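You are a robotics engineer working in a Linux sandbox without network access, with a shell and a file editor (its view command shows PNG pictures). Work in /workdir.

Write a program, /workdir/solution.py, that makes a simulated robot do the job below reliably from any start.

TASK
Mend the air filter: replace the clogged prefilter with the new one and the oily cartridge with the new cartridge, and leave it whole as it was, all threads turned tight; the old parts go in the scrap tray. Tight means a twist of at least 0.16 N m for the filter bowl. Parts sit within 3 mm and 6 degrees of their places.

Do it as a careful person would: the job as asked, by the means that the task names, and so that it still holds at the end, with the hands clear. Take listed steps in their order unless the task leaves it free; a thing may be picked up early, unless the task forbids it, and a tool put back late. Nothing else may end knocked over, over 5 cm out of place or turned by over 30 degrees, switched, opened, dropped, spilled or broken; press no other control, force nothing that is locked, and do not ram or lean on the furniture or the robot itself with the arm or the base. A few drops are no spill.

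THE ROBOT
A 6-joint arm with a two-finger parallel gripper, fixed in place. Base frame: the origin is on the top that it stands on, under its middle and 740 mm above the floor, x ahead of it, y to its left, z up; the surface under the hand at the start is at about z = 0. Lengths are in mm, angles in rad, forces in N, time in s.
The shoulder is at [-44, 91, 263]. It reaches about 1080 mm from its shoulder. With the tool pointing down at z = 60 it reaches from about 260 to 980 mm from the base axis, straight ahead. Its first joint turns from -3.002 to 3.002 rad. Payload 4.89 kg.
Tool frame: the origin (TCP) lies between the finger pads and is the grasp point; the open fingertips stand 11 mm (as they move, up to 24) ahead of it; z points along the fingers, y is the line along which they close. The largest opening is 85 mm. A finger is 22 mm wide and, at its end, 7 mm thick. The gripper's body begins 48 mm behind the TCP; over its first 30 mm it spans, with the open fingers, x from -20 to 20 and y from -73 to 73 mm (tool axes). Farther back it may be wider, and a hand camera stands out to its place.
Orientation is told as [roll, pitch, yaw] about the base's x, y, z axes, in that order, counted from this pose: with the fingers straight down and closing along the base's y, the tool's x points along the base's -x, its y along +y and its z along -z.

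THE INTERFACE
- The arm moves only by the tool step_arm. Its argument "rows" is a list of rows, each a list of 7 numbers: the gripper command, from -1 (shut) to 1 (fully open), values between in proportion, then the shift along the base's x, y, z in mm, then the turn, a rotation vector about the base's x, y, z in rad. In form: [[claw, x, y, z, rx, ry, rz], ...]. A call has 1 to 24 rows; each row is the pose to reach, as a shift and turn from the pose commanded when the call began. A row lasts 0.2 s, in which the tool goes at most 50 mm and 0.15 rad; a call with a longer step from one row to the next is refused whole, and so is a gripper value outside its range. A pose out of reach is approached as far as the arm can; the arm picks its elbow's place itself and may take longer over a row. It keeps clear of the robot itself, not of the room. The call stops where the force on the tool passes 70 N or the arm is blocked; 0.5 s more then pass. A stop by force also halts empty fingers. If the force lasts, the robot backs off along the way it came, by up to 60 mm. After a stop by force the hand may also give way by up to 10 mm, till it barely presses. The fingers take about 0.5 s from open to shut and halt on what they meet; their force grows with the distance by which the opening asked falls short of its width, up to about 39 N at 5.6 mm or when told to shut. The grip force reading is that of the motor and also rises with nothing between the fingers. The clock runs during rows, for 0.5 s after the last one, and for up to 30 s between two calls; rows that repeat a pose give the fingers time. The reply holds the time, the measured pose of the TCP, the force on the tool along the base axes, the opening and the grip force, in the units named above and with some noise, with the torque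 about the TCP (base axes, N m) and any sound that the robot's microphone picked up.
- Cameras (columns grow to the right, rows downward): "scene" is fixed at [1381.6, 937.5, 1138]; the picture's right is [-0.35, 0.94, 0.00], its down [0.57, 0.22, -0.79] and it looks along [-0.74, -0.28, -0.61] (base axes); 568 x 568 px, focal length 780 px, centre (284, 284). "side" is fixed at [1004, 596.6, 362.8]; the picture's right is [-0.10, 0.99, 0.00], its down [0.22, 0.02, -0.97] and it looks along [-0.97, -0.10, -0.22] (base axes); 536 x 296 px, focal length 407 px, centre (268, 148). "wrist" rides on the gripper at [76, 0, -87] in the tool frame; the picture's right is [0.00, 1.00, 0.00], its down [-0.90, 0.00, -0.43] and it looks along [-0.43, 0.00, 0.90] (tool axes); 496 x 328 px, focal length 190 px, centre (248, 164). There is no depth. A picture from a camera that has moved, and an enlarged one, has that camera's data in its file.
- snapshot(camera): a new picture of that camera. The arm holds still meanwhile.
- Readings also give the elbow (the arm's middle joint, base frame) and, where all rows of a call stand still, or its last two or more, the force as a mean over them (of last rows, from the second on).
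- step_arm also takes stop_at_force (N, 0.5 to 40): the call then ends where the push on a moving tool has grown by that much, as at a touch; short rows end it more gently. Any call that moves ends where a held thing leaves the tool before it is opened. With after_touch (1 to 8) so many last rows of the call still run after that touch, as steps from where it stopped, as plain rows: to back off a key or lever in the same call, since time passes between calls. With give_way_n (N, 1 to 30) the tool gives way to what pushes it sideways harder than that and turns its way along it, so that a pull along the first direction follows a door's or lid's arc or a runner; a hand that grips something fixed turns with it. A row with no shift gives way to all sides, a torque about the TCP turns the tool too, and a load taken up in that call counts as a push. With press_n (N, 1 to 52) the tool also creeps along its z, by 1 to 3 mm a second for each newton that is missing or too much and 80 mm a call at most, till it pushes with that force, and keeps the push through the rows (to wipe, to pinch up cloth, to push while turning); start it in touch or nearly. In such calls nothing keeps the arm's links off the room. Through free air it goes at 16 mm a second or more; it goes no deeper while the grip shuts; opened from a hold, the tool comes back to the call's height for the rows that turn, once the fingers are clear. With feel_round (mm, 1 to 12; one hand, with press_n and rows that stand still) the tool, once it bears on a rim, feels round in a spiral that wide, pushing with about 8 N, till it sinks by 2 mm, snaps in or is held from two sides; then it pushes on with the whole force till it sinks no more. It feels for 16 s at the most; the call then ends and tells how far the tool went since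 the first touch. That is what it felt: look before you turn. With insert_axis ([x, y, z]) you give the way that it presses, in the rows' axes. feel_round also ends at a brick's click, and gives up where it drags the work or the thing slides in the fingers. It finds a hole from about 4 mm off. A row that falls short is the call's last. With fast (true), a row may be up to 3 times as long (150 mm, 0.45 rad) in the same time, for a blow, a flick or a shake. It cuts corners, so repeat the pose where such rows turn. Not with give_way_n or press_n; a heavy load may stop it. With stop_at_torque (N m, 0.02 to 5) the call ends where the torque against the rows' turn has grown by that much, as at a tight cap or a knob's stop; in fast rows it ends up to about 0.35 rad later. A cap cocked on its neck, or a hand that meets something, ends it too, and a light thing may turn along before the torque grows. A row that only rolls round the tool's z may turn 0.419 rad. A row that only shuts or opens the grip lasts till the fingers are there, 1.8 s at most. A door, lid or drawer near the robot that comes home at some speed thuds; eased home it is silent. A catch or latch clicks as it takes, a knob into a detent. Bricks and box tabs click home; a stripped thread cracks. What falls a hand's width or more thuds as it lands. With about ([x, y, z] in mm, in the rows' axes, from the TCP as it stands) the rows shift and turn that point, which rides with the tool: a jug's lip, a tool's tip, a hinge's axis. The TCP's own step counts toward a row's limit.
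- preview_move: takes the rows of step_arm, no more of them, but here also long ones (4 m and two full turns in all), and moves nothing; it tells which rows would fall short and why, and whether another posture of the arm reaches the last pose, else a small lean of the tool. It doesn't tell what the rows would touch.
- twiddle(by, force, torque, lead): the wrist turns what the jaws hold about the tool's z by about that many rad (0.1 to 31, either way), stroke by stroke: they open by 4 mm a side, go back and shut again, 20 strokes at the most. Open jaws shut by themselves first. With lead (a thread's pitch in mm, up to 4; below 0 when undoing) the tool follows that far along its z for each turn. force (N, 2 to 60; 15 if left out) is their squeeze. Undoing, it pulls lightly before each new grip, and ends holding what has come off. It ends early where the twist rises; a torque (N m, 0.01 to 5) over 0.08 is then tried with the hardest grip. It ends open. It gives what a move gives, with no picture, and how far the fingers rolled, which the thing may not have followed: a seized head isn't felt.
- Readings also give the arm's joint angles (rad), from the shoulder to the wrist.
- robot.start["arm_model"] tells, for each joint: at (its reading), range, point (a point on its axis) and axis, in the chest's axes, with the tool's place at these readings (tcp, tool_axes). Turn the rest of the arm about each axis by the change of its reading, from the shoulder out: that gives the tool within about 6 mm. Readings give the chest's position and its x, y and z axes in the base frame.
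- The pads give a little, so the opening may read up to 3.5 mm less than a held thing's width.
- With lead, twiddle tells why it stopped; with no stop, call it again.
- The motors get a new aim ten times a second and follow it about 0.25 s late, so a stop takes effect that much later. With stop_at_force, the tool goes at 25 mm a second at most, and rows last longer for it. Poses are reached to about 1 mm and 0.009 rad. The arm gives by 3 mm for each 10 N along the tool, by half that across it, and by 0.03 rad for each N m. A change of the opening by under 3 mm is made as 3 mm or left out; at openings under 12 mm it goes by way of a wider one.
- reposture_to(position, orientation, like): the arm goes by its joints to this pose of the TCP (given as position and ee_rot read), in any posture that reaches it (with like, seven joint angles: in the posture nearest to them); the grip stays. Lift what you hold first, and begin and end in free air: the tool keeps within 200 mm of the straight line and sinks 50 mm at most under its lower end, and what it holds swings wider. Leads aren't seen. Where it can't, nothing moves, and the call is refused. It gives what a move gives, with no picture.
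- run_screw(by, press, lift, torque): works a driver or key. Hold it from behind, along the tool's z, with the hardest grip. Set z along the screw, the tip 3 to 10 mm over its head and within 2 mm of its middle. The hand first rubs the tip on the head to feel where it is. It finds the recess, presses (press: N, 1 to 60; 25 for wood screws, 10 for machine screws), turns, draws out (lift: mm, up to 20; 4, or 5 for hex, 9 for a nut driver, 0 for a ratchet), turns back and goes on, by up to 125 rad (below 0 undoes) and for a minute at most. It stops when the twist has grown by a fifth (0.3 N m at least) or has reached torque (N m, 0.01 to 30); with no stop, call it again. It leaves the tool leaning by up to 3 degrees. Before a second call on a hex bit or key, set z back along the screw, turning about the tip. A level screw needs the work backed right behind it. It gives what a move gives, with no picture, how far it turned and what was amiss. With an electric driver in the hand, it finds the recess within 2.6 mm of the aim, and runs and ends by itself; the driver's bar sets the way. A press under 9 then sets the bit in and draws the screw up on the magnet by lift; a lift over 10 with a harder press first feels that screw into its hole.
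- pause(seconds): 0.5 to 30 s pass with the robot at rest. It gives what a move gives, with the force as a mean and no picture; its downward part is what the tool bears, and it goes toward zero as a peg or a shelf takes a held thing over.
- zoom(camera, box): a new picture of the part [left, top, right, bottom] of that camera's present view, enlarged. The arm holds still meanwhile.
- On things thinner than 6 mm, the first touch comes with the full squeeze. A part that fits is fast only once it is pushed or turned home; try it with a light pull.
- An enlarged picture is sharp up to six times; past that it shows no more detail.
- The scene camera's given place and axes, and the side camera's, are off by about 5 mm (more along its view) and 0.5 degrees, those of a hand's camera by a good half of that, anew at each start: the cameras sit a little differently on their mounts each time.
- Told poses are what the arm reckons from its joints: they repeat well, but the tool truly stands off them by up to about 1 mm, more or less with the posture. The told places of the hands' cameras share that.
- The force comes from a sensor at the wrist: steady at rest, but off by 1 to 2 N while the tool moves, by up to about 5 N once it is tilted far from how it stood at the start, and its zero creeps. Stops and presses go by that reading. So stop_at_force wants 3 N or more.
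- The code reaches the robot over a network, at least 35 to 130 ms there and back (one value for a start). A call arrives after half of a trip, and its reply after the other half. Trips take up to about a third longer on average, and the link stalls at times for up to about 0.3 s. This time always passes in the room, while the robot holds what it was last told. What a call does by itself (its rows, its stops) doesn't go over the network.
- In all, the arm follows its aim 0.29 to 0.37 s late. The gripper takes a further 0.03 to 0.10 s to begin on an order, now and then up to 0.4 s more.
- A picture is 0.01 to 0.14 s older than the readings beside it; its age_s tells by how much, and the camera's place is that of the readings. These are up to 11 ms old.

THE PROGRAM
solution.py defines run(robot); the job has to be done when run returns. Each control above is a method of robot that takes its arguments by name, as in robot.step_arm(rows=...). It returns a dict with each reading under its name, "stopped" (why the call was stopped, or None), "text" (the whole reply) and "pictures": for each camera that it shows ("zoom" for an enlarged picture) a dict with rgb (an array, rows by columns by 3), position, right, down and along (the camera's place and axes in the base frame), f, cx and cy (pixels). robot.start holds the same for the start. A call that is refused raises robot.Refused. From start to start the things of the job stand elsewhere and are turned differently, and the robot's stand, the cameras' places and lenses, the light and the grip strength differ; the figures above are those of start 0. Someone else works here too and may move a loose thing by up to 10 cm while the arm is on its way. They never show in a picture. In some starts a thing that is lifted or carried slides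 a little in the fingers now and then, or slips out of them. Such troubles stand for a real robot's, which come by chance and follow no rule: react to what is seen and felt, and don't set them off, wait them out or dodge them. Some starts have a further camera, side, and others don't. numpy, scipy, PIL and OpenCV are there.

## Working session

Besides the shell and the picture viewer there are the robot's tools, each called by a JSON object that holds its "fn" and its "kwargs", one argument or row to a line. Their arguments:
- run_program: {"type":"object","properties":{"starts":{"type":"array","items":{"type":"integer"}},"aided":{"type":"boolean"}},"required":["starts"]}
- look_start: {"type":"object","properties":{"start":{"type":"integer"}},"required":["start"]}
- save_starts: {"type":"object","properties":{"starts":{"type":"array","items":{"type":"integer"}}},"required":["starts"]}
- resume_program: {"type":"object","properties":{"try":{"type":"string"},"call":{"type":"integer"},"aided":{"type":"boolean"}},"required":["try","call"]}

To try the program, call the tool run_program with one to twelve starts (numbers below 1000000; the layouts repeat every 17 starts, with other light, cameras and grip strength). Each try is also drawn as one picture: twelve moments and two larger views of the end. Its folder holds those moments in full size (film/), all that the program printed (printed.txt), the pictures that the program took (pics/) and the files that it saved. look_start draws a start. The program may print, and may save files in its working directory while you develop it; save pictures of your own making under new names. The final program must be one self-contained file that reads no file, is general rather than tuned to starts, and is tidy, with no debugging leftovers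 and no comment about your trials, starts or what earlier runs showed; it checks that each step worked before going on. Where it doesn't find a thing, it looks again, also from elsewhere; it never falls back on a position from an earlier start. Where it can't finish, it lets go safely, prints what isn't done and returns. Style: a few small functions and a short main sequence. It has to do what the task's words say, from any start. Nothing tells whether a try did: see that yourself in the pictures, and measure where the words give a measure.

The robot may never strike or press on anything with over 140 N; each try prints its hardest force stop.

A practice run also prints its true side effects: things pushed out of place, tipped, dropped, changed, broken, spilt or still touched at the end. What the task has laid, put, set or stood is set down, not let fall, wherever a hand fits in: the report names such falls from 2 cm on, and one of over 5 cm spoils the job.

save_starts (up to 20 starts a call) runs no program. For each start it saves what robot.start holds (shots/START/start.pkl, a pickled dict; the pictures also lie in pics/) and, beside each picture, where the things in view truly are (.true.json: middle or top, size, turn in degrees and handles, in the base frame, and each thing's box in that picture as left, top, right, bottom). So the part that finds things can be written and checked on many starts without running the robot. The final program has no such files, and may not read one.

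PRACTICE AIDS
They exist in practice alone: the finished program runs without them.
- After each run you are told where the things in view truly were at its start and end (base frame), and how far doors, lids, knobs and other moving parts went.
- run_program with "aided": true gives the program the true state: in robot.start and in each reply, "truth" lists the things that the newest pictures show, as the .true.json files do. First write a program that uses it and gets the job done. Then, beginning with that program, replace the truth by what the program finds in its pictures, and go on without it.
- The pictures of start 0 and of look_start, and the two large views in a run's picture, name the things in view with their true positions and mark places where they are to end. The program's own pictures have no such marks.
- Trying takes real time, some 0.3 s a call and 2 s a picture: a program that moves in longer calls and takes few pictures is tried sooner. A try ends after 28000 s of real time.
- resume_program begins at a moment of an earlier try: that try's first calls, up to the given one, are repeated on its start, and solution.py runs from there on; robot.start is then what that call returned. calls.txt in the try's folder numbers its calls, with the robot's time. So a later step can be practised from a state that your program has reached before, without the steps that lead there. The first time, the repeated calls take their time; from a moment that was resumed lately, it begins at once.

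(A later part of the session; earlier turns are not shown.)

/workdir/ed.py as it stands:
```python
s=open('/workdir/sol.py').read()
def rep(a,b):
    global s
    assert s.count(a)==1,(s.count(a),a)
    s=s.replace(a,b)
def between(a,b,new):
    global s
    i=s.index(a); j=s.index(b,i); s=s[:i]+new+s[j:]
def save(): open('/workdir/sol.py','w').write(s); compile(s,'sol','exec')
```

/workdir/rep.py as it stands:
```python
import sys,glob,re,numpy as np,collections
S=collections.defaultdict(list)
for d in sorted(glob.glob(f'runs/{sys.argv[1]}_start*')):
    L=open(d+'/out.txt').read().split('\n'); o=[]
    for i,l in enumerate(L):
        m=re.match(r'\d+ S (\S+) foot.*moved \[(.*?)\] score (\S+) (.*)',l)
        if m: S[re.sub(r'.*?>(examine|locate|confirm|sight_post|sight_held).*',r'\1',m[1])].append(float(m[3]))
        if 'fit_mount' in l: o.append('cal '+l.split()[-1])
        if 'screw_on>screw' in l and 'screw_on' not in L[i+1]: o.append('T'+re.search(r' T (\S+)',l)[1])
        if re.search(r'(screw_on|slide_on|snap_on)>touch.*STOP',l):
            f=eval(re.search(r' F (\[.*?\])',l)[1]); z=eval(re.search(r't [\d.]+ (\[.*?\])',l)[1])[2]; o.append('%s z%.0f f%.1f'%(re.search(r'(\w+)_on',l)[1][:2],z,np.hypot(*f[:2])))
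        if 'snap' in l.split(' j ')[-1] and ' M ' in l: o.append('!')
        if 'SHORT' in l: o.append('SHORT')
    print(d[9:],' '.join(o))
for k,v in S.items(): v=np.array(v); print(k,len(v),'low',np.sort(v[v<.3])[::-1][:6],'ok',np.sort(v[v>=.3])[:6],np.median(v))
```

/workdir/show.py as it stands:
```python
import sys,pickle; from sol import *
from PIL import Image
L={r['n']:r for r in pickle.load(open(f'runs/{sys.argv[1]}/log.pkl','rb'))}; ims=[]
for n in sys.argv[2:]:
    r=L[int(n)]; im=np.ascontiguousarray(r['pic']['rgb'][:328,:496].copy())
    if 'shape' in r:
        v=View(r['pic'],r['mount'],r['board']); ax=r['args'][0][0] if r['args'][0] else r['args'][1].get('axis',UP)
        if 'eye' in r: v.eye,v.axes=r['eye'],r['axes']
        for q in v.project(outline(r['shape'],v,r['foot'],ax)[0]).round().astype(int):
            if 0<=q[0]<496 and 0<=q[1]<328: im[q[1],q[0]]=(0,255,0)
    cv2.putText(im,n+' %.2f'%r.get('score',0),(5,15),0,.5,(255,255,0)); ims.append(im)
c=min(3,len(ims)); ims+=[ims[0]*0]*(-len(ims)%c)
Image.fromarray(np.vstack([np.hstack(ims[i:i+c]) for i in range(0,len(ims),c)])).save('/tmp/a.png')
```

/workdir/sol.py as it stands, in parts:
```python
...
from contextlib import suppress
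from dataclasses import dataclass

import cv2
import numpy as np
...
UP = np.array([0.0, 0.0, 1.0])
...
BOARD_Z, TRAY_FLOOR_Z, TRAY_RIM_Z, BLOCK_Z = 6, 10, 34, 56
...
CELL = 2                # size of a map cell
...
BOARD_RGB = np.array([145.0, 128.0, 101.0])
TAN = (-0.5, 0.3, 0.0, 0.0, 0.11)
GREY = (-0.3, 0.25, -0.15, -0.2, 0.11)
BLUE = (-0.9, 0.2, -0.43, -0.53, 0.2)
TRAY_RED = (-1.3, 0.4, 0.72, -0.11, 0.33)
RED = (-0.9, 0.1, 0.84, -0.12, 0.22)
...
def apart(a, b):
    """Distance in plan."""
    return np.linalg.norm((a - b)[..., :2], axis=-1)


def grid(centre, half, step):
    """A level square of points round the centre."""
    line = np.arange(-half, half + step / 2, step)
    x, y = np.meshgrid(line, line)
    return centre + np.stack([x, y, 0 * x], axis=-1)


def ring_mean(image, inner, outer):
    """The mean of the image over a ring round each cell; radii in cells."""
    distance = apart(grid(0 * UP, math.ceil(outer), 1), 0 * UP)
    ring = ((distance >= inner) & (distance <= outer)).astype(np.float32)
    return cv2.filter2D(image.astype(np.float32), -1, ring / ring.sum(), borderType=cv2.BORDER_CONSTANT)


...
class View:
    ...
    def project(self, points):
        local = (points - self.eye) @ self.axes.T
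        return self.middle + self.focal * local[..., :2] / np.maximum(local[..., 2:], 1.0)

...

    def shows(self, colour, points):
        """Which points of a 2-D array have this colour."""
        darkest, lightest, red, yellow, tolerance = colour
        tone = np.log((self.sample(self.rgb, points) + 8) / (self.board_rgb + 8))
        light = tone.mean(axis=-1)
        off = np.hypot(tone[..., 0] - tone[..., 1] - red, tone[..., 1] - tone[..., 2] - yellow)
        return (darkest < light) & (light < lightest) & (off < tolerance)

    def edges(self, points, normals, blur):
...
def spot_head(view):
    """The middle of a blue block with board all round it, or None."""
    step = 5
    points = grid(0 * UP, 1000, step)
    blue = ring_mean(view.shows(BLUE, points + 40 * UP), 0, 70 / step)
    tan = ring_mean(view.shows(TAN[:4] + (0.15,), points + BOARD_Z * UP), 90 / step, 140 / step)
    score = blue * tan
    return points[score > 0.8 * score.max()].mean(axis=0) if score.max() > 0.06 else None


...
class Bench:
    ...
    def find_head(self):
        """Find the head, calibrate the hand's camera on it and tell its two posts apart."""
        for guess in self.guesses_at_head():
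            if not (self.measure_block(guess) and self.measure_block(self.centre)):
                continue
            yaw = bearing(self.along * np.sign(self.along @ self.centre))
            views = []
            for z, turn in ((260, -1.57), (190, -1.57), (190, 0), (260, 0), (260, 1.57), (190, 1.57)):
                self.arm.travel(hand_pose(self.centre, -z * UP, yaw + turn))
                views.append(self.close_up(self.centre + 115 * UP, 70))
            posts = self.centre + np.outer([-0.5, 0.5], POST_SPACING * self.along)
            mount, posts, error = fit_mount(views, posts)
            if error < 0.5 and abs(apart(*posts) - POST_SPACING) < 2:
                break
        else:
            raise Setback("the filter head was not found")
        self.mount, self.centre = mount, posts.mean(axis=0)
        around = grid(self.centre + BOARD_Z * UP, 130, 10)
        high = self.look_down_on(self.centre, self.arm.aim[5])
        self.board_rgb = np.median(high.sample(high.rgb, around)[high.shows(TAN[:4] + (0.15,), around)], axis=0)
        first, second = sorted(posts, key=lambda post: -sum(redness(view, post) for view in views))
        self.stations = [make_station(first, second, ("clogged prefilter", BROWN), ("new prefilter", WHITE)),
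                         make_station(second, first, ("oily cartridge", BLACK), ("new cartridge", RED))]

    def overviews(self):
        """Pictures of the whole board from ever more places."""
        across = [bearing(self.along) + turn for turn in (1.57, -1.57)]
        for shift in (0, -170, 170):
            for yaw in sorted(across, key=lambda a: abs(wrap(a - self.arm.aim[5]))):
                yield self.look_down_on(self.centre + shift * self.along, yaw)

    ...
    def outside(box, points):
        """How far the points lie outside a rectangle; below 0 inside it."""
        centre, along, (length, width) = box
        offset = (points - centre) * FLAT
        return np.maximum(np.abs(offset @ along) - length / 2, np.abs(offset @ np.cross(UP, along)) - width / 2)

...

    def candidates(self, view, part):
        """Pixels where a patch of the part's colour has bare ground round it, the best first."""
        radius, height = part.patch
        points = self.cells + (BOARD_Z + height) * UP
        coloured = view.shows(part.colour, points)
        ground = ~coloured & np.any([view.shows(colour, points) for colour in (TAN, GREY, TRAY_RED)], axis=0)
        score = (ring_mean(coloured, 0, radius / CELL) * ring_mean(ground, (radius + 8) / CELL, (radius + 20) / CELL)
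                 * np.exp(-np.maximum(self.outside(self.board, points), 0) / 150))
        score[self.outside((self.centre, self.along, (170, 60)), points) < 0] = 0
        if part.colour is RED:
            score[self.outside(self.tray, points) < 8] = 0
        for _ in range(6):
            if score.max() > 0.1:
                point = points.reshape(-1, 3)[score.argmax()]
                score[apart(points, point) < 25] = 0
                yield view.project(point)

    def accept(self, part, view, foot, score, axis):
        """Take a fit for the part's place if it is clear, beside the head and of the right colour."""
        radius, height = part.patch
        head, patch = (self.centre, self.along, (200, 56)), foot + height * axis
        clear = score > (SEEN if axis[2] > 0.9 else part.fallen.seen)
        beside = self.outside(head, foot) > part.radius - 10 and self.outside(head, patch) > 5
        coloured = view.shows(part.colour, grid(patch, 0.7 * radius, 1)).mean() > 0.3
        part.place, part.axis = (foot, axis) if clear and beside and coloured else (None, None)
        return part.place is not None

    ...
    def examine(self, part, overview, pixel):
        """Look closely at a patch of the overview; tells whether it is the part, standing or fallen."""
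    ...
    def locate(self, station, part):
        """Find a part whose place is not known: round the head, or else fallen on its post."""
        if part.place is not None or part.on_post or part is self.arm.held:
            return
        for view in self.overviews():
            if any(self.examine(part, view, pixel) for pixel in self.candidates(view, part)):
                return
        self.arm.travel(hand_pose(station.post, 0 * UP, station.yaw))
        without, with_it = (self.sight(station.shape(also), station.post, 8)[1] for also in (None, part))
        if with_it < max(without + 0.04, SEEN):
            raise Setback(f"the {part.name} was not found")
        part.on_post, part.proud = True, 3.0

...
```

```bash
cd /workdir && grep -E "look_round.* (foot|P)|P look_round" runs/025_start36/out.txt | cut -c1-200 | head; grep -E "look_round.* (foot|P)|P look_round" runs/022_start36/out.txt | cut -c1-200 | head -5; grep rectangle runs/022_start36/out.txt | head -4
```

```text
26 P look_round>survey>overviews>look_down_on>snapshot
30 P look_round>survey>overviews>look_down_on>snapshot
33 P look_round>locate>overviews>look_down_on>snapshot
34 S look_round>locate>examine foot [   1.2  -938.67    0.  ] moved [-4.15  0.3 ] score 0.02 ('scrap tray', array([-371.8 , -173.67]), 0)
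35 L look_round>locate>examine foot [ -18.83 -930.68   12.5 ] axis [ 0.86 -0.52  0.  ] score 0.04 ('scrap tray', array([-377.26, -174.45,   -7.5 ]), 0)
36 S look_round>locate>examine foot [   7.2  -984.97    0.  ] moved [-8.3  -1.35] score 0.01 ('scrap tray', array([-365.8 , -219.97]), 0)
37 L look_round>locate>examine foot [ -15.47 -981.14   12.5 ] axis [ 0.9  -0.45  0.  ] score 0.02 ('scrap tray', array([-373.25, -223.71,   -7.5 ]), 0)
38 S look_round>locate>examine foot [   -9.04 -1009.24     0.  ] moved [-4.25  6.85] score 0.02 ('scrap tray', array([-382.04, -244.24]), 0)
39 L look_round>locate>examine foot [  -16.54 -1016.41    12.5 ] axis [ 0.68 -0.73  0.  ] score 0.03 ('scrap tray', array([-377.96, -263.86,   -7.5 ]), 0)
40 S look_round>locate>examine foot [ -20.1  -937.28    0.  ] moved [-1.1  -8.45] score 0.02 ('scrap tray', array([-393.1 , -172.28]), 0)
29 P look_round>survey>overviews>look_down_on>snapshot
33 P look_round>survey>overviews>look_down_on>snapshot
36 P look_round>locate>overviews>look_down_on>snapshot
37 S look_round>locate>examine foot [  -17.48 -1005.47     0.  ] moved [-6.55  8.45] score 0.02 ('scrap tray', array([-390.48, -240.47]), 0)
38 L look_round>locate>examine foot [    6.39 -1042.33    12.5 ] axis [-0.67  0.75  0.  ] score 0.03 ('scrap tray', array([-377.92, -264.63,   -7.5 ]), 0)
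   rectangle [271.5, -549.3, 0.0] [0.0, 1.0, 0.0] [146.0, 60.0]
   rectangle [271.5, -548.3, 0.0] [0.0, 1.0, 0.0] [146.0, 60.0]
   rectangle [309.0, -548.2, 0.0] [0.0, 1.0, 0.0] [618.0, 280.0]
   rectangle [371.0, -758.2, 0.0] [0.0, 1.0, 0.0] [114.0, 92.0]
```

```bash
cd /workdir && grep -E "look_round.* foot" runs/025_start36/out.txt | awk '$0 !~ /score 0\.[01]/' | cut -c1-200 | head -12; python3 show.py 025_start36 33 $(grep -E "look_round.* foot" runs/025_start36/out.txt | awk '$0 !~ /score 0\.[0123]/ {print $1}' | head -2)
```

```text
45 L look_round>locate>examine foot [ -22.59 -774.32   12.5 ] axis [-0.54  0.84  0.  ] score 0.47 ('baffle', array([-294.73, -167.98,  -94.5 ]), 0)
49 S look_round>locate>examine foot [ 381.62 -475.27    6.  ] moved [6.5 0. ] score 0.33 ('new cartridge', array([0.62, 1.73]), 0)
50 L look_round>locate>examine foot [ 393.41 -493.03   18.5 ] axis [-0.63  0.77  0.  ] score 0.25 ('new cartridge', array([ 1.62, -2.89, -4.5 ]), 0)
```

View /tmp/a.png

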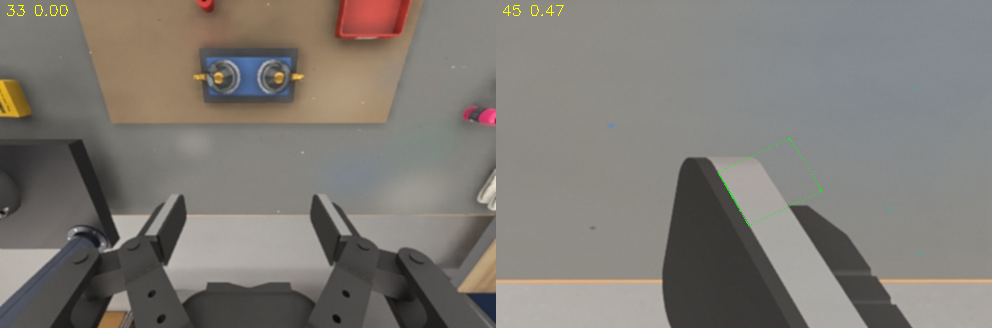

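```bash
cd /workdir && cat > /tmp/e5.py <<'EOF'
import sys; sys.path.insert(0,'/workdir')
from ed import *
rep('''    def shows(self, colour, points):
        """Which points of a 2-D array have this colour."""
''','''    def shows(self, colour, points, leeway=0.0):
        """Which points of a 2-D array have this colour; leeway allows for shade and shine."""
''')
rep("""        return (darkest < light) & (light < lightest) & (off < tolerance)
""","""        return (darkest - leeway < light) & (light < lightest + leeway) & (off < tolerance * (1 + leeway))
""")
rep("""ring_mean(view.shows(BLUE, points + 40 * UP), 0, 70 / step)
    tan = ring_mean(view.shows(TAN[:4] + (0.15,), points + BOARD_Z * UP)""","""ring_mean(view.shows(BLUE, points + 40 * UP), 0, 70 / step)
    tan = ring_mean(view.shows(ANY_TAN, points + BOARD_Z * UP)""")
rep("high.shows(TAN[:4] + (0.15,), around)","high.shows(ANY_TAN, around)")
rep("""TAN = (-0.5, 0.3, 0.0, 0.0, 0.11)
""","""ANY_TAN = (-0.5, 0.3, 0.0, 0.0, 0.15)       # before the board's own colour has been measured
TAN = (-0.5, 0.3, 0.0, 0.0, 0.11)
""")
rep("""view.shows(part.colour, grid(patch, 0.7 * radius, 1)).mean() > 0.3""","""view.shows(part.colour, grid(patch, 0.7 * radius, 1), leeway=0.4).mean() > 0.42""")
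between("    def candidates(self","    def accept(",'''    def candidates(self, view, part, least):
        """Pixels where a patch of the part's colour has bare ground round it, the best first."""
        radius, height = part.patch
        points = self.cells + (BOARD_Z + height) * UP
        coloured = view.shows(part.colour, points)
        ground = ~coloured & np.any([view.shows(colour, points) for colour in (TAN, GREY, TRAY_RED)], axis=0)
        score = (ring_mean(coloured, 0, radius / CELL) * ring_mean(ground, (radius + 8) / CELL, (radius + 20) / CELL)
                 * np.exp(-np.maximum(self.outside(self.board, points), 0) / 150))
        score[self.outside((self.centre, self.along, (170, 60)), points) < 0] = 0
        score[view.project(points)[..., 1] > view.middle[1] + 0.07 * view.focal] = 0     # the fingers
        if part.colour is RED:
            score[self.outside(self.tray, points) < 8] = 0
        for _ in range(6):
            if score.max() > least:
                point = points.reshape(-1, 3)[score.argmax()]
                score[apart(points, point) < 25] = 0
                yield view.project(point)

''')
rep("""        for view in self.overviews():
            if any(self.examine(part, view, pixel) for pixel in self.candidates(view, part)):
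                return
""","""        for least, views in ((0.3, islice(self.overviews(), 2)), (0.1, self.overviews())):
            for view in views:
                if any(self.examine(part, view, pixel) for pixel in self.candidates(view, part, least)):
                    return
""")
rep("""from dataclasses import dataclass
""","""from dataclasses import dataclass
from itertools import islice
""")
save()
EOF
python3 /tmp/e5.py; grep -E "locate>examine foot" runs/02[25]_*/out.txt | grep look_round | grep " S " | awk '{print $1}' | cut -d: -f1 | uniq -c | awk '{printf "%s ",$1}'; echo; grep -hE "look_round.* S .*score 0\.[2-4]" runs/02[25]_*/out.txt | head; grep -hE " S look_round.*score 0\.[2-4]" runs/02[25]_*/out.txt | cut -c1-170| head -12
```

```text
3 4 3 6 3 7 3 9 3 5 5 5 3 2 2 4 7 3 3 3 2 2 
39 S look_round>locate>examine foot [122.43 559.36   6.  ] moved [ 1.25 -0.55] score 0.47 ('new cartridge', array([0.43, 1.36]), 0)
262 S look_round>locate>examine foot [122.51 559.36   6.  ] moved [-0.7  1.5] score 0.49 ('new cartridge', array([-0.49,  1.36]), 0)
304 S look_round>locate>examine foot [ 381.6  -475.33    6.  ] moved [ 6.55 -0.15] score 0.32 ('new cartridge', array([0.6 , 1.67]), 0)
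37 S look_round>locate>examine foot [122.87 558.62   6.  ] moved [-0.35  0.7 ] score 0.45 ('new cartridge', array([0.87, 0.62]), 0)
49 S look_round>locate>examine foot [ 381.62 -475.27    6.  ] moved [6.5 0. ] score 0.33 ('new cartridge', array([0.62, 1.73]), 0)
```

```bash
cd /workdir && cp dev.py solution.py && cp sol.py sol_v3.py
```

```text
(no output)
```

{"fn": "run_program", "kwargs": {
  "starts": [43,44,45,46,47,48,49,50,51,52,53,54],
  "aided": true
}}

```text
start 43: the program ran to its end; ended at 871 s after 497 calls; force stops 0; side effects: none; picture: runs/026_start43/film.png
truly, at the start (base frame, mm): new prefilter middle [432.0, -309.0, 23.0], turned 4.0 degrees; new cartridge middle [404.0, -403.0, 23.0], turned 149.0 degrees; baffle middle [263.0, -508.0, 107.0], turned -90.0 degrees; filter bowl middle [263.0, -508.0, 104.0], turned -90.0 degrees; baffle middle [263.0, -592.0, 107.0], turned -90.0 degrees; filter bowl middle [263.0, -592.0, 104.0], turned -90.0 degrees; clogged prefilter middle [263.0, -508.0, 82.0], turned -90.0 degrees; oily cartridge middle [263.0, -592.0, 82.0], turned -90.0 degrees; f scrap top [373.0, -765.0, 10.0], turned -90.0 degrees; air filter leaflet middle [581.0, -557.0, 133.0], turned -91.0 degrees
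truly, at the end (base frame, mm): new prefilter middle [265.0, -510.0, 82.0], turned -74.0 degrees; new cartridge middle [264.0, -594.0, 82.0], turned -71.0 degrees; baffle middle [264.0, -509.0, 107.0], turned -90.0 degrees; filter bowl middle [264.0, -509.0, 104.0], turned -177.0 degrees; baffle middle [264.0, -593.0, 107.0], turned -90.0 degrees; filter bowl middle [264.0, -593.0, 104.0], turned -2.0 degrees; clogged prefilter middle [371.0, -781.0, 27.0], turned -90.0 degrees; oily cartridge middle [370.0, -739.0, 27.0], turned 94.0 degrees; f scrap top [374.0, -766.0, 10.0], turned -90.0 degrees; filter head middle [264.0, -551.0, 57.0], turned -90.0 degrees; air filter board middle [309.0, -551.0, 3.0], turned -90.0 degrees; scrap tray middle [374.0, -766.0, 20.0], turned -90.0 degrees; air filter leaflet middle [581.0, -557.0, 133.0], turned -91.0 degrees
calls 497 t 870.6

start 44: the program ran to its end; ended at 855 s after 480 calls; force stops 0; side effects: none; picture: runs/026_start44/film.png
truly, at the start (base frame, mm): new prefilter middle [576.0, -376.0, 23.0], turned 3.0 degrees; new cartridge middle [500.0, -336.0, 23.0], turned -144.0 degrees; baffle middle [392.0, -213.0, 107.0], turned 180.0 degrees; filter bowl middle [392.0, -213.0, 104.0], turned 180.0 degrees; baffle middle [308.0, -213.0, 107.0], turned 180.0 degrees; filter bowl middle [308.0, -213.0, 104.0], turned 180.0 degrees; clogged prefilter middle [392.0, -213.0, 82.0], turned 180.0 degrees; oily cartridge middle [308.0, -213.0, 82.0], turned 180.0 degrees; f scrap top [135.0, -323.0, 10.0], turned 180.0 degrees; filter head middle [350.0, -213.0, 57.0], turned 180.0 degrees
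truly, at the end (base frame, mm): new prefilter middle [394.0, -212.0, 82.0], turned -112.0 degrees; new cartridge middle [310.0, -213.0, 82.0], turned -75.0 degrees; baffle middle [394.0, -213.0, 107.0], turned -180.0 degrees; filter bowl middle [394.0, -213.0, 104.0], turned -28.0 degrees; baffle middle [310.0, -213.0, 107.0], turned 180.0 degrees; filter bowl middle [310.0, -213.0, 104.0], turned 166.0 degrees; clogged prefilter middle [119.0, -322.0, 27.0], turned 180.0 degrees; oily cartridge middle [164.0, -320.0, 27.0], turned -1.0 degrees; f scrap top [136.0, -323.0, 10.0], turned 180.0 degrees; filter head middle [352.0, -213.0, 57.0], turned 180.0 degrees; air filter board middle [351.0, -258.0, 3.0], turned 180.0 degrees; scrap tray middle [136.0, -323.0, 20.0], turned 180.0 degrees; air filter leaflet middle [322.0, -523.0, 133.0], turned 177.0 degrees
calls 480 t 854.5

start 45: the program ran to its end; ended at 896 s after 501 calls; force stops 0; side effects: none; picture: runs/026_start45/film.png
truly, at the start (base frame, mm): new prefilter middle [432.0, -294.0, 23.0], turned 161.0 degrees; new cartridge middle [430.0, -422.0, 23.0], turned -174.0 degrees; baffle middle [263.0, -508.0, 107.0], turned -90.0 degrees; filter bowl middle [263.0, -508.0, 104.0], turned -90.0 degrees; baffle middle [263.0, -592.0, 107.0], turned -90.0 degrees; filter bowl middle [263.0, -592.0, 104.0], turned -90.0 degrees; clogged prefilter middle [263.0, -508.0, 82.0], turned -90.0 degrees; oily cartridge middle [263.0, -592.0, 82.0], turned -90.0 degrees; f scrap top [373.0, -765.0, 10.0], turned -90.0 degrees; filter head middle [263.0, -550.0, 57.0], turned -90.0 degrees; air filter board middle [308.0, -550.0, 3.0], turned -90.0 degrees; scrap tray middle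 [373.0, -765.0, 20.0], turned -90.0 degrees
truly, at the end (base frame, mm): new prefilter middle [264.0, -509.0, 82.0], turned 77.0 degrees; new cartridge middle [262.0, -593.0, 82.0], turned -74.0 degrees; baffle middle [263.0, -509.0, 107.0], turned -91.0 degrees; filter bowl middle [263.0, -509.0, 104.0], turned 31.0 degrees; baffle middle [262.0, -593.0, 107.0], turned -122.0 degrees; filter bowl middle [262.0, -593.0, 104.0], turned -3.0 degrees; clogged prefilter middle [372.0, -780.0, 27.0], turned -91.0 degrees; oily cartridge middle [372.0, -737.0, 27.0], turned 95.0 degrees; f scrap top [373.0, -765.0, 10.0], turned -90.0 degrees; filter head middle [263.0, -551.0, 57.0], turned -91.0 degrees; air filter board middle [308.0, -550.0, 3.0], turned -90.0 degrees; scrap tray middle [373.0, -765.0, 20.0], turned -90.0 degrees; air filter leaflet middle [575.0, -552.0, 133.0], turned -92.0 degrees
calls 501 t 896.0

start 46: the program ran to its end; ended at 844 s after 498 calls; force stops 0; side effects: none; picture: runs/026_start46/film.png
truly, at the start (base frame, mm): new prefilter middle [98.0, 365.0, 23.0], turned -78.0 degrees; new cartridge middle [33.0, 548.0, 23.0], turned -153.0 degrees; baffle middle [173.0, 474.0, 107.0], turned 45.0 degrees; filter bowl middle [173.0, 474.0, 104.0], turned 45.0 degrees; baffle middle [233.0, 534.0, 107.0], turned 45.0 degrees; filter bowl middle [233.0, 534.0, 104.0], turned 45.0 degrees; clogged prefilter middle [173.0, 474.0, 82.0], turned 45.0 degrees; oily cartridge middle [233.0, 534.0, 82.0], turned 45.0 degrees; f scrap top [277.0, 734.0, 10.0], turned 45.0 degrees; air filter leaflet middle [20.0, 756.0, 133.0], turned 44.0 degrees; filter head middle [203.0, 504.0, 57.0], turned 45.0 degrees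; air filter board middle [171.0, 536.0, 3.0], turned 45.0 degrees; pad box middle [-126.0, 119.0, 14.0], turned 133.0 degrees
truly, at the end (base frame, mm): new prefilter middle [174.0, 475.0, 82.0], turned -100.0 degrees; new cartridge middle [234.0, 535.0, 82.0], turned -7.0 degrees; baffle middle [174.0, 475.0, 107.0], turned -68.0 degrees; filter bowl middle [174.0, 475.0, 104.0], turned -53.0 degrees; baffle middle [234.0, 534.0, 107.0], turned 45.0 degrees; filter bowl middle [234.0, 534.0, 104.0], turned 146.0 degrees; clogged prefilter middle [260.0, 713.0, 27.0], turned 46.0 degrees; oily cartridge middle [292.0, 745.0, 27.0], turned -135.0 degrees; f scrap top [278.0, 735.0, 10.0], turned 45.0 degrees; filter head middle [204.0, 505.0, 57.0], turned 45.0 degrees; air filter board middle [172.0, 536.0, 3.0], turned 45.0 degrees; scrap tray middle [278.0, 735.0, 20.0], turned 45.0 degrees; air filter leaflet middle [20.0, 756.0, 133.0], turned 44.0 degrees
152 Trying again: the baffle is not where it was.
calls 498 t 844.2

start 47: the program ran to its end; ended at 863 s after 479 calls; force stops 0; side effects: none; picture: runs/026_start47/film.png
truly, at the start (base frame, mm): new prefilter middle [646.0, -272.0, 23.0], turned -40.0 degrees; new cartridge middle [352.0, -354.0, 23.0], turned 69.0 degrees; baffle middle [392.0, -213.0, 107.0], turned 180.0 degrees; filter bowl middle [392.0, -213.0, 104.0], turned 180.0 degrees; baffle middle [308.0, -213.0, 107.0], turned 180.0 degrees; filter bowl middle [308.0, -213.0, 104.0], turned 180.0 degrees; clogged prefilter middle [392.0, -213.0, 82.0], turned 180.0 degrees; oily cartridge middle [308.0, -213.0, 82.0], turned 180.0 degrees; f scrap top [135.0, -323.0, 10.0], turned 180.0 degrees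; filter head middle [350.0, -213.0, 57.0], turned 180.0 degrees; air filter leaflet middle [321.0, -525.0, 133.0], turned 178.0 degrees; air filter board middle [350.0, -258.0, 3.0], turned 180.0 degrees; scrap tray middle [135.0, -323.0, 20.0], turned 180.0 degrees
truly, at the end (base frame, mm): new prefilter middle [391.0, -215.0, 82.0], turned 128.0 degrees; new cartridge middle [307.0, -213.0, 82.0], turned 137.0 degrees; baffle middle [391.0, -215.0, 107.0], turned -180.0 degrees; filter bowl middle [391.0, -215.0, 104.0], turned -29.0 degrees; baffle middle [307.0, -214.0, 107.0], turned 180.0 degrees; filter bowl middle [307.0, -214.0, 104.0], turned 164.0 degrees; clogged prefilter middle [162.0, -321.0, 27.0], turned 0.0 degrees; oily cartridge middle [117.0, -320.0, 27.0], turned 0.0 degrees; f scrap top [135.0, -324.0, 10.0], turned 180.0 degrees; filter head middle [349.0, -214.0, 57.0], turned 179.0 degrees; air filter board middle [350.0, -259.0, 3.0], turned 180.0 degrees; scrap tray middle [135.0, -324.0, 20.0], turned 180.0 degrees; air filter leaflet middle [321.0, -525.0, 133.0], turned 178.0 degrees
calls 479 t 862.9

start 48: the program ran to its end; ended at 914 s after 516 calls; force stops 0; side effects: none; picture: runs/026_start48/film.png
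truly, at the start (base frame, mm): new prefilter middle [106.0, 399.0, 23.0], turned -131.0 degrees; new cartridge middle [122.0, 558.0, 23.0], turned -144.0 degrees; baffle middle [173.0, 474.0, 107.0], turned 45.0 degrees; filter bowl middle [173.0, 474.0, 104.0], turned 45.0 degrees; baffle middle [233.0, 534.0, 107.0], turned 45.0 degrees; filter bowl middle [233.0, 534.0, 104.0], turned 45.0 degrees; clogged prefilter middle [173.0, 474.0, 82.0], turned 45.0 degrees; oily cartridge middle [233.0, 534.0, 82.0], turned 45.0 degrees; f scrap top [277.0, 734.0, 10.0], turned 45.0 degrees
truly, at the end (base frame, mm): new prefilter middle [173.0, 476.0, 82.0], turned -131.0 degrees; new cartridge middle [232.0, 535.0, 82.0], turned 114.0 degrees; baffle middle [173.0, 476.0, 107.0], turned 45.0 degrees; filter bowl middle [173.0, 476.0, 104.0], turned -51.0 degrees; baffle middle [232.0, 535.0, 107.0], turned 46.0 degrees; filter bowl middle [232.0, 535.0, 104.0], turned -25.0 degrees; clogged prefilter middle [260.0, 715.0, 27.0], turned 45.0 degrees; oily cartridge middle [291.0, 746.0, 27.0], turned -135.0 degrees; f scrap top [277.0, 735.0, 10.0], turned 45.0 degrees; filter head middle [203.0, 505.0, 57.0], turned 45.0 degrees; air filter board middle [171.0, 537.0, 3.0], turned 45.0 degrees; scrap tray middle [277.0, 735.0, 20.0], turned 45.0 degrees; air filter leaflet middle [7.0, 753.0, 133.0], turned 45.0 degrees
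410 Trying again: the bowl sits askew in the fingers.
calls 516 t 913.8

start 49: the program ran to its end; ended at 872 s after 493 calls; force stops 0; side effects: none; picture: runs/026_start49/film.png
truly, at the start (base frame, mm): new prefilter middle [33.0, 375.0, 23.0], turned 151.0 degrees; new cartridge middle [47.0, 530.0, 23.0], turned 107.0 degrees; baffle middle [173.0, 475.0, 107.0], turned 45.0 degrees; filter bowl middle [173.0, 475.0, 104.0], turned 45.0 degrees; baffle middle [233.0, 534.0, 107.0], turned 45.0 degrees; filter bowl middle [233.0, 534.0, 104.0], turned 45.0 degrees; clogged prefilter middle [173.0, 475.0, 82.0], turned 45.0 degrees; oily cartridge middle [233.0, 534.0, 82.0], turned 45.0 degrees; f scrap top [277.0, 734.0, 10.0], turned 45.0 degrees; filter head middle [203.0, 504.0, 57.0], turned 45.0 degrees; air filter leaflet middle [52.0, 793.0, 133.0], turned 42.0 degrees; air filter board middle [171.0, 536.0, 3.0], turned 45.0 degrees; scrap tray middle [277.0, 734.0, 20.0], turned 45.0 degrees
truly, at the end (base frame, mm): new prefilter middle [174.0, 475.0, 82.0], turned 111.0 degrees; new cartridge middle [234.0, 534.0, 82.0], turned -112.0 degrees; baffle middle [174.0, 475.0, 107.0], turned 45.0 degrees; filter bowl middle [174.0, 475.0, 104.0], turned -51.0 degrees; baffle middle [233.0, 534.0, 107.0], turned 45.0 degrees; filter bowl middle [233.0, 534.0, 104.0], turned 132.0 degrees; clogged prefilter middle [261.0, 712.0, 27.0], turned 45.0 degrees; oily cartridge middle [291.0, 742.0, 27.0], turned -134.0 degrees; f scrap top [277.0, 734.0, 10.0], turned 45.0 degrees; filter head middle [203.0, 505.0, 57.0], turned 45.0 degrees; air filter board middle [171.0, 536.0, 3.0], turned 45.0 degrees; scrap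 tray middle [277.0, 734.0, 20.0], turned 45.0 degrees; air filter leaflet middle [52.0, 793.0, 133.0], turned 42.0 degrees
calls 493 t 872.2

start 50: the program ran to its end; ended at 861 s after 521 calls; force stops 0; side effects: none; picture: runs/026_start50/film.png
truly, at the start (base frame, mm): new prefilter middle [121.0, 392.0, 23.0], turned -29.0 degrees; new cartridge middle [30.0, 406.0, 23.0], turned 128.0 degrees; baffle middle [173.0, 474.0, 107.0], turned 45.0 degrees; filter bowl middle [173.0, 474.0, 104.0], turned 45.0 degrees; baffle middle [233.0, 534.0, 107.0], turned 45.0 degrees; filter bowl middle [233.0, 534.0, 104.0], turned 45.0 degrees; clogged prefilter middle [173.0, 474.0, 82.0], turned 45.0 degrees; oily cartridge middle [233.0, 534.0, 82.0], turned 45.0 degrees; f scrap top [277.0, 734.0, 10.0], turned 45.0 degrees; air filter leaflet middle [-22.0, 718.0, 133.0], turned 42.0 degrees; filter head middle [203.0, 504.0, 57.0], turned 45.0 degrees; air filter board middle [171.0, 536.0, 3.0], turned 45.0 degrees; scrap tray middle [277.0, 734.0, 20.0], turned 45.0 degrees
truly, at the end (base frame, mm): new prefilter middle [174.0, 476.0, 82.0], turned -39.0 degrees; new cartridge middle [233.0, 535.0, 82.0], turned -86.0 degrees; baffle middle [174.0, 476.0, 107.0], turned 45.0 degrees; filter bowl middle [174.0, 476.0, 104.0], turned -49.0 degrees; baffle middle [233.0, 535.0, 107.0], turned 45.0 degrees; filter bowl middle [233.0, 535.0, 104.0], turned 135.0 degrees; clogged prefilter middle [260.0, 713.0, 27.0], turned 45.0 degrees; oily cartridge middle [291.0, 745.0, 27.0], turned -135.0 degrees; f scrap top [277.0, 735.0, 10.0], turned 45.0 degrees; filter head middle [204.0, 506.0, 57.0], turned 45.0 degrees; air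 filter board middle [171.0, 537.0, 3.0], turned 45.0 degrees; scrap tray middle [277.0, 735.0, 20.0], turned 45.0 degrees; air filter leaflet middle [-22.0, 718.0, 133.0], turned 42.0 degrees
161 Trying again: the new prefilter is not where it was.
calls 521 t 860.5

start 51: the program ran to its end; ended at 906 s after 541 calls; force stops 0; side effects: none; picture: runs/026_start51/film.png
truly, at the start (base frame, mm): new prefilter middle [1.0, 368.0, 23.0], turned -68.0 degrees; new cartridge middle [146.0, 616.0, 23.0], turned -91.0 degrees; baffle middle [173.0, 474.0, 107.0], turned 45.0 degrees; filter bowl middle [173.0, 474.0, 104.0], turned 45.0 degrees; baffle middle [233.0, 534.0, 107.0], turned 45.0 degrees; filter bowl middle [233.0, 534.0, 104.0], turned 45.0 degrees; clogged prefilter middle [173.0, 474.0, 82.0], turned 45.0 degrees; oily cartridge middle [233.0, 534.0, 82.0], turned 45.0 degrees; f scrap top [277.0, 734.0, 10.0], turned 45.0 degrees; filter head middle [203.0, 504.0, 57.0], turned 45.0 degrees; air filter board middle [171.0, 536.0, 3.0], turned 45.0 degrees; scrap tray middle [277.0, 734.0, 20.0], turned 45.0 degrees; air filter leaflet middle [-41.0, 712.0, 133.0], turned 45.0 degrees
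truly, at the end (base frame, mm): new prefilter middle [173.0, 474.0, 82.0], turned -104.0 degrees; new cartridge middle [233.0, 534.0, 82.0], turned 67.0 degrees; baffle middle [173.0, 474.0, 107.0], turned 44.0 degrees; filter bowl middle [173.0, 474.0, 104.0], turned -51.0 degrees; baffle middle [233.0, 534.0, 107.0], turned 33.0 degrees; filter bowl middle [233.0, 534.0, 104.0], turned 125.0 degrees; clogged prefilter middle [261.0, 712.0, 27.0], turned 45.0 degrees; oily cartridge middle [291.0, 744.0, 27.0], turned -142.0 degrees; f scrap top [277.0, 734.0, 10.0], turned 45.0 degrees; filter head middle [203.0, 504.0, 57.0], turned 45.0 degrees; air filter board middle [171.0, 536.0, 3.0], turned 45.0 degrees; scrap tray middle [277.0, 734.0, 20.0], turned 45.0 degrees; air filter leaflet middle [-41.0, 712.0, 133.0], turned 45.0 degrees
377 Trying again: the new cartridge sits askew in the fingers.
401 Trying again: the new cartridge sits askew in the fingers.
calls 541 t 905.9

start 52: the program ran to its end; ended at 844 s after 589 calls; force stops 0; side effects: none; picture: runs/026_start52/film.png
truly, at the start (base frame, mm): new prefilter middle [93.0, 412.0, 23.0], turned 158.0 degrees; new cartridge middle [53.0, 435.0, 23.0], turned -126.0 degrees; baffle middle [173.0, 475.0, 107.0], turned 45.0 degrees; filter bowl middle [173.0, 475.0, 104.0], turned 45.0 degrees; baffle middle [233.0, 534.0, 107.0], turned 45.0 degrees; filter bowl middle [233.0, 534.0, 104.0], turned 45.0 degrees; clogged prefilter middle [173.0, 475.0, 82.0], turned 45.0 degrees; oily cartridge middle [233.0, 534.0, 82.0], turned 45.0 degrees; f scrap top [277.0, 734.0, 10.0], turned 45.0 degrees; filter head middle [203.0, 504.0, 57.0], turned 45.0 degrees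; air filter board middle [171.0, 536.0, 3.0], turned 45.0 degrees; scrap tray middle [277.0, 734.0, 20.0], turned 45.0 degrees
truly, at the end (base frame, mm): new prefilter middle [174.0, 474.0, 82.0], turned -168.0 degrees; new cartridge middle [233.0, 534.0, 82.0], turned 21.0 degrees; baffle middle [174.0, 474.0, 107.0], turned 52.0 degrees; filter bowl middle [174.0, 474.0, 104.0], turned -53.0 degrees; baffle middle [233.0, 534.0, 107.0], turned 43.0 degrees; filter bowl middle [233.0, 534.0, 104.0], turned 131.0 degrees; clogged prefilter middle [261.0, 713.0, 27.0], turned 45.0 degrees; oily cartridge middle [291.0, 744.0, 27.0], turned -135.0 degrees; f scrap top [277.0, 734.0, 10.0], turned 45.0 degrees; filter head middle [204.0, 504.0, 57.0], turned 45.0 degrees; air filter board middle [171.0, 536.0, 3.0], turned 45.0 degrees; scrap tray middle [277.0, 734.0, 20.0], turned 45.0 degrees; air filter leaflet middle [-75.0, 660.0, 133.0], turned 47.0 degrees
212 Trying again: the baffle is not where it was.
calls 589 t 844.0

start 53: the program ran to its end; ended at 876 s after 494 calls; force stops 0; side effects: none; picture: runs/026_start53/film.png
truly, at the start (base frame, mm): new prefilter middle [443.0, -296.0, 23.0], turned 140.0 degrees; new cartridge middle [381.0, -477.0, 23.0], turned 18.0 degrees; baffle middle [263.0, -508.0, 107.0], turned -90.0 degrees; filter bowl middle [263.0, -508.0, 104.0], turned -90.0 degrees; baffle middle [263.0, -592.0, 107.0], turned -90.0 degrees; filter bowl middle [263.0, -592.0, 104.0], turned -90.0 degrees; clogged prefilter middle [263.0, -508.0, 82.0], turned -90.0 degrees; oily cartridge middle [263.0, -592.0, 82.0], turned -90.0 degrees; f scrap top [373.0, -765.0, 10.0], turned -90.0 degrees
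truly, at the end (base frame, mm): new prefilter middle [263.0, -507.0, 82.0], turned 50.0 degrees; new cartridge middle [263.0, -591.0, 82.0], turned 170.0 degrees; baffle middle [263.0, -507.0, 107.0], turned -90.0 degrees; filter bowl middle [263.0, -507.0, 104.0], turned -177.0 degrees; baffle middle [263.0, -591.0, 107.0], turned -90.0 degrees; filter bowl middle [263.0, -591.0, 104.0], turned 0.0 degrees; clogged prefilter middle [371.0, -781.0, 27.0], turned -91.0 degrees; oily cartridge middle [372.0, -738.0, 27.0], turned 94.0 degrees; f scrap top [373.0, -765.0, 10.0], turned -90.0 degrees; filter head middle [263.0, -549.0, 57.0], turned -90.0 degrees; air filter board middle [308.0, -550.0, 3.0], turned -90.0 degrees; scrap tray middle [373.0, -765.0, 20.0], turned -90.0 degrees; air filter leaflet middle [569.0, -551.0, 133.0], turned -90.0 degrees
calls 494 t 876.3

start 54: the program ran to its end; ended at 856 s after 506 calls; force stops 0; side effects: none; picture: runs/026_start54/film.png
truly, at the start (base frame, mm): new prefilter middle [84.0, 364.0, 23.0], turned 95.0 degrees; new cartridge middle [16.0, 532.0, 23.0], turned 174.0 degrees; baffle middle [173.0, 474.0, 107.0], turned 45.0 degrees; filter bowl middle [173.0, 474.0, 104.0], turned 45.0 degrees; baffle middle [233.0, 534.0, 107.0], turned 45.0 degrees; filter bowl middle [233.0, 534.0, 104.0], turned 45.0 degrees; clogged prefilter middle [173.0, 474.0, 82.0], turned 45.0 degrees; oily cartridge middle [233.0, 534.0, 82.0], turned 45.0 degrees; f scrap top [277.0, 734.0, 10.0], turned 45.0 degrees
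truly, at the end (base frame, mm): new prefilter middle [174.0, 476.0, 82.0], turned 70.0 degrees; new cartridge middle [233.0, 536.0, 82.0], turned -40.0 degrees; baffle middle [174.0, 476.0, 107.0], turned -129.0 degrees; filter bowl middle [174.0, 476.0, 104.0], turned 167.0 degrees; baffle middle [234.0, 536.0, 107.0], turned 45.0 degrees; filter bowl middle [234.0, 536.0, 104.0], turned 132.0 degrees; clogged prefilter middle [260.0, 713.0, 27.0], turned 46.0 degrees; oily cartridge middle [292.0, 744.0, 27.0], turned -134.0 degrees; f scrap top [277.0, 735.0, 10.0], turned 45.0 degrees; filter head middle [204.0, 506.0, 57.0], turned 45.0 degrees; air filter board middle [171.0, 537.0, 3.0], turned 45.0 degrees; scrap tray middle [277.0, 735.0, 20.0], turned 45.0 degrees; air filter leaflet middle [-3.0, 737.0, 133.0], turned 43.0 degrees
152 Trying again: the baffle is not where it was.
calls 506 t 856.1
```

```bash
cd /workdir && python3 rep.py 026; echo; grep -E "sight_held|SAY" runs/026_start51/out.txt | awk '$1>365 && $1<430' | cut -c1-160; grep -E "sight_held|SAY" runs/026_start48/out.txt | awk '$1>400 && $1<440' | cut -c1-160; echo; awk '$1>=210 && $1<=262' runs/026_start52/out.txt | grep -E " S | P " | cut -c1-170 | head -40
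```

```text
start43 cal 0.082 ! T0.3 SHORT ! SHORT T0.31
start44 cal 0.062 ! T0.26 ! T0.28
start45 cal 0.076 ! T0.28 SHORT ! SHORT T0.28
start46 cal 0.078 ! T0.3 ! T0.32
start47 cal 0.087 ! T0.31 ! T0.31
start48 cal 0.061 ! T0.29 ! T0.3
start49 cal 0.062 ! T0.3 ! T0.29
start50 cal 0.066 ! T0.28 ! T0.29
start51 cal 0.068 ! T0.31 ! T0.29
start52 cal 0.064 ! T0.31 ! T0.3
start53 cal 0.066 ! T0.31 SHORT ! SHORT T0.31
start54 cal 0.065 ! T0.3 ! T0.26
locate 45 low [0.14 0.14 0.12 0.04 0.04] ok [0.48 0.48 0.5  0.52 0.53 0.53] 0.62
sight_post 147 low [] ok [0.43 0.43 0.43 0.44 0.45 0.45] 0.58
confirm 158 low [0.05 0.02 0.02 0.02] ok [0.41 0.41 0.43 0.43 0.44 0.44] 0.58
sight_held 150 low [] ok [0.3  0.31 0.31 0.31 0.31 0.31] 0.4

372 S mount>sight_held foot [145.82 615.99   6.  ] moved [-0.3  0. ] score 0.38 ('new cartridge', array([-0.18, -0.01]), 0)
377 S mount>sight_held foot [230.28 532.3  164.7 ] moved [-1.95 -0.8 ] score 0.45 ('new cartridge', array([-1.72, -0.7 ]), 0)
377 SAY Trying again: the new cartridge sits askew in the fingers.
396 S mount>sight_held foot [  3.87 464.46   6.  ] moved [-1.   0.3] score 0.38 ('new cartridge', array([-0.13, -0.54]), 0)
401 S mount>sight_held foot [230.19 532.55 164.8 ] moved [-1.95 -1.85] score 0.44 ('new cartridge', array([-1.81, -1.45]), 0)
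401 SAY Trying again: the new cartridge sits askew in the fingers.
420 S mount>sight_held foot [  3.92 464.36   6.  ] moved [-0.5   0.05] score 0.40 ('new cartridge', array([-0.08,  0.36]), 0)
425 S mount>sight_held foot [231.63 534.24 164.1 ] moved [-1.05 -0.1 ] score 0.44 ('new cartridge', array([-0.37,  0.24]), 0)
405 S mount>sight_held foot [ 58.83 362.03   6.  ] moved [-0.2  0.5] score 0.62 ('filter bowl', array([-0.17,  1.03]), 0)
410 S mount>sight_held foot [234.41 536.58 164.5 ] moved [1.05 0.95] score 0.48 ('filter bowl', array([0.41, 0.58]), 0)
410 SAY Trying again: the bowl sits askew in the fingers.
429 S mount>sight_held foot [ 58.63 360.33   6.  ] moved [-0.3  -0.05] score 0.62 ('filter bowl', array([-0.37,  0.33]), 0)
434 S mount>sight_held foot [234.93 537.04 165.  ] moved [0.5  1.35] score 0.52 ('filter bowl', array([0.93, 0.04]), 0)

210 S mount>fetch>pick_up>take_from_bench>confirm foot [ 53.41 318.06   6.  ] moved [ 0.35 -1.6 ] score 0.47 ('baffle', array([ 0.41, -0.94]), 0)
212 S mount>fetch>pick_up>take_from_bench>confirm foot [ 55.76 316.96   6.  ] moved [ 2.35 -1.1 ] score 0.02 ('baffle', array([-10.24, -54.04]), 0)
216 P mount>fetch>pick_up>locate>overviews>look_down_on>snapshot
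217 S mount>fetch>pick_up>locate>examine foot [ 66.82 369.73   6.  ] moved [-2.25 -1.95] score 0.50 ('baffle', array([ 0.82, -1.27]), 0)
221 S mount>fetch>pick_up>take_from_bench>confirm foot [ 66.07 370.23   6.  ] moved [-0.75  0.5 ] score 0.49 ('baffle', array([ 0.07, -0.77]), 0)
223 S mount>fetch>pick_up>take_from_bench>confirm foot [ 65.92 370.53   6.  ] moved [-0.15  0.3 ] score 0.43 ('baffle', array([-0.08, -0.47]), 0)
227 S mount>sight_held foot [ 66.72 370.63   6.  ] moved [0.8 0.1] score 0.32 ('baffle', array([-0.28, -0.37]), 0)
230 S mount>sight_post foot [173.11 473.18   0.  ] moved [ 0.3 -0. ] score 0.59 ('new prefilter', array([ 0.11, -0.82]), 0)
231 S mount>sight_held foot [174.45 473.71 164.8 ] moved [ 1.05 -0.35] score 0.33 ('baffle', array([ 0.45, -0.29]), 0)
241 S mount>fetch>pick_up>take_from_bench>confirm foot [351.01 617.06   6.  ] moved [-0.05 -0.6 ] score 0.57 ('filter bowl', array([ 0.01, -0.94]), 0)
243 S mount>fetch>pick_up>take_from_bench>confirm foot [350.91 617.06   6.  ] moved [-0.1  0. ] score 0.57 ('filter bowl', array([-0.09, -0.94]), 0)
247 S mount>sight_held foot [350.96 617.06   6.  ] moved [0.05 0.  ] score 0.53 ('filter bowl', array([-0.04, -0.94]), 0)
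250 S mount>sight_post foot [173.06 473.53   0.  ] moved [-0.05  0.35] score 0.43 ('new prefilter', array([ 0.06, -0.47]), 0)
251 S mount>sight_held foot [173.1  472.71 165.5 ] moved [0.1  0.05] score 0.47 ('filter bowl', array([ 0.1 , -0.29]), 0)
```

```bash
cd /workdir && grep -B2 -A3 SHORT runs/026_start53/out.txt | cut -c1-200; echo; awk '$1>=370 && $1<=378' runs/026_start51/out.txt | cut -c1-190;  awk '$1>=403 && $1<=411' runs/026_start48/out.txt | cut -c1-190; awk '{print $3}' runs/026_start52/out.txt | sed 's/.*>\([a-z_]*>[a-z_]*\)$/\1/' | sort | uniq -c | sort -rn | head -5; grep -c " V " runs/026_*/out.txt | tr '\n' ' '; python3 show.py 026_start51 372 377 401 425
```

```text
321 M put_aside>pick_up>take_from_post>open 1  t 560.8 [263.3, -345.2, 189.0] [-0.002, -0.004, -1.173] F [0.0, 0.3, -0.8] T 0.0 w 40.8 j -0.206   
322 M put_aside>pick_up>take_from_post>sight_post>travel>go 20  t 565.5 [262.8, -541.7, 189.0] [0.0, 0.003, 2.396] F [0.0, 0.5, -0.4] T -0.01 w 40.8 j 2.438   
323 M put_aside>pick_up>take_from_post>sight_post>travel>go 8  t 567.4 [262.1, -587.3, 188.6] [0.0, 0.0, 1.764] F [0.1, 0.8, -0.1] T 0.0 w 40.8 j 3.063   SHORT
324 M put_aside>pick_up>take_from_post>sight_post>travel>go 4  t 568.9 [263.2, -591.0, 189.3] [0.0, 0.002, 1.876] F [0.1, 0.5, 0.1] T 0.01 w 40.8 j 2.951   
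325 M put_aside>pick_up>take_from_post>sight_post>travel>go 20  t 573.6 [263.3, -591.1, 189.0] [0.003, 0.002, -1.661] F [0.0, 0.4, -0.1] T 0.01 w 41.2 j 0.204   
326 M put_aside>pick_up>take_from_post>sight_post>travel>go 20  t 578.3 [263.1, -590.6, 189.2] [-0.002, 0.002, 1.087] F [0.0, 0.4, -0.5] T 0.0 w 41.2 j -2.545   
--
418 M mount>sight_post>travel>rise>go 11  t 734.3 [263.5, -345.7, 223.0] [0.0, -0.002, -1.18] F [0.2, 0.4, -1.1] T -0.01 w 46.8 j -0.201   
419 M mount>sight_post>travel>go 20  t 739.0 [263.4, -541.7, 223.1] [0.0, 0.002, 2.402] F [-0.2, 0.4, -0.6] T -0.01 w 46.8 j 2.436   
420 M mount>sight_post>travel>go 8  t 741.3 [260.3, -589.6, 222.5] [-0.007, 0.005, 1.756] F [0.2, 0.4, -0.9] T 0.0 w 46.8 j 3.065   SHORT
421 M mount>sight_post>travel>go 4  t 742.8 [263.0, -590.5, 223.4] [-0.007, 0.005, 1.877] F [-0.1, 0.2, -1.1] T 0.02 w 46.8 j 2.948   
422 M mount>sight_post>travel>go 20  t 747.5 [263.0, -590.9, 223.9] [-0.005, 0.0, -1.661] F [0.2, 0.5, -1.0] T 0.01 w 46.8 j 0.208   
423 M mount>sight_post>travel>go 20  t 752.1 [263.0, -591.0, 223.7] [-0.002, 0.0, 1.079] F [0.4, 0.6, -1.0] T 0.0 w 46.8 j -2.536   

370 M mount>fetch>pick_up>take_from_bench>touch 9 {'stop_at_force': 8} t 624.4 [146.1, 615.8, 39.0] [0.0, 0.0, 1.176] F [0.1, -0.3, 1.5] T 0.05 w 46.5 j 0.037   
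371 M mount>fetch>pick_up>take_from_bench>close_on 1  t 626.0 [146.1, 615.9, 39.2] [0.0, 0.0, 1.176] F [0.4, -0.1, 1.4] T 0.02 w 24.0 j 0.038   
372 S mount>sight_held foot [145.82 615.99   6.  ] moved [-0.3  0. ] score 0.38 ('new cartridge', array([-0.18, -0.01]), 0)
373 M mount>sight_post>travel>rise>go 11  t 629.0 [145.9, 616.3, 198.6] [0.0, 0.0, 1.176] F [0.7, -0.2, 1.5] T 0.01 w 24.0 j 0.038   
374 M mount>sight_post>travel>go 20  t 633.7 [232.4, 533.1, 198.1] [-0.004, -0.003, -2.359] F [0.4, 0.2, 0.8] T -0.01 w 24.0 j -2.908   
375 M mount>sight_post>travel>go 3  t 634.9 [232.4, 533.2, 197.9] [-0.002, -0.003, -2.362] F [0.2, 0.1, 0.5] T 0.0 w 24.0 j -2.906   
376 S mount>sight_post foot [232.18 533.7    0.  ] moved [-0.1  -0.05] score 0.69 ('new cartridge', array([0.18, 0.7 ]), 0)
377 S mount>sight_held foot [230.28 532.3  164.7 ] moved [-1.95 -0.8 ] score 0.45 ('new cartridge', array([-1.72, -0.7 ]), 0)
377 SAY Trying again: the new cartridge sits askew in the fingers.
403 M mount>fetch>pick_up>take_from_bench>touch 16 {'stop_at_force': 8} t 713.7 [58.8, 361.7, 64.1] [-0.001, 0.003, 1.18] F [-0.5, -0.8, 1.0] T 0.01 w 66.8 j 0.016   
404 M mount>fetch>pick_up>take_from_bench>close_on 1  t 715.5 [58.9, 361.7, 64.2] [-0.002, 0.004, 1.171] F [-0.5, -0.7, 0.0] T 0.01 w 46.4 j 0.024   
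405 S mount>sight_held foot [ 58.83 362.03   6.  ] moved [-0.2  0.5] score 0.62 ('filter bowl', array([-0.17,  1.03]), 0)
406 M mount>sight_post>travel>rise>go 11  t 718.6 [58.5, 361.0, 222.8] [-0.002, 0.004, 1.171] F [-0.7, -0.4, -0.7] T -0.01 w 46.4 j 0.024   
407 M mount>sight_post>travel>go 20  t 723.4 [233.7, 535.9, 222.6] [-0.002, -0.003, -2.381] F [-0.9, -1.2, -0.4] T -0.01 w 46.4 j -2.887   
408 M mount>sight_post>travel>go 3  t 724.7 [233.7, 535.7, 222.7] [-0.002, -0.003, -2.382] F [-0.9, -1.2, -0.6] T 0.0 w 46.4 j -2.885   
409 S mount>sight_post foot [233.69 535.53   0.  ] moved [0.25 0.3 ] score 0.44 ('filter bowl', array([-0.31, -0.47]), 0)
410 S mount>sight_held foot [234.41 536.58 164.5 ] moved [1.05 0.95] score 0.48 ('filter bowl', array([0.41, 0.58]), 0)
410 SAY Trying again: the bowl sits askew in the fingers.
    107 screw_on>screw
     96 best_pose>can_reach
     62 travel>go
     26 rise>go
     24 unscrew>pull_test
runs/026_start43/out.txt:0 runs/026_start44/out.txt:0 runs/026_start45/out.txt:0 runs/026_start46/out.txt:0 runs/026_start47/out.txt:0 runs/026_start48/out.txt:0 runs/026_start49/out.txt:0 runs/026_start50/out.txt:32 runs/026_start51/out.txt:0 runs/026_start52/out.txt:96 runs/026_start53/out.txt:0 runs/026_start54/out.txt:0 
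```

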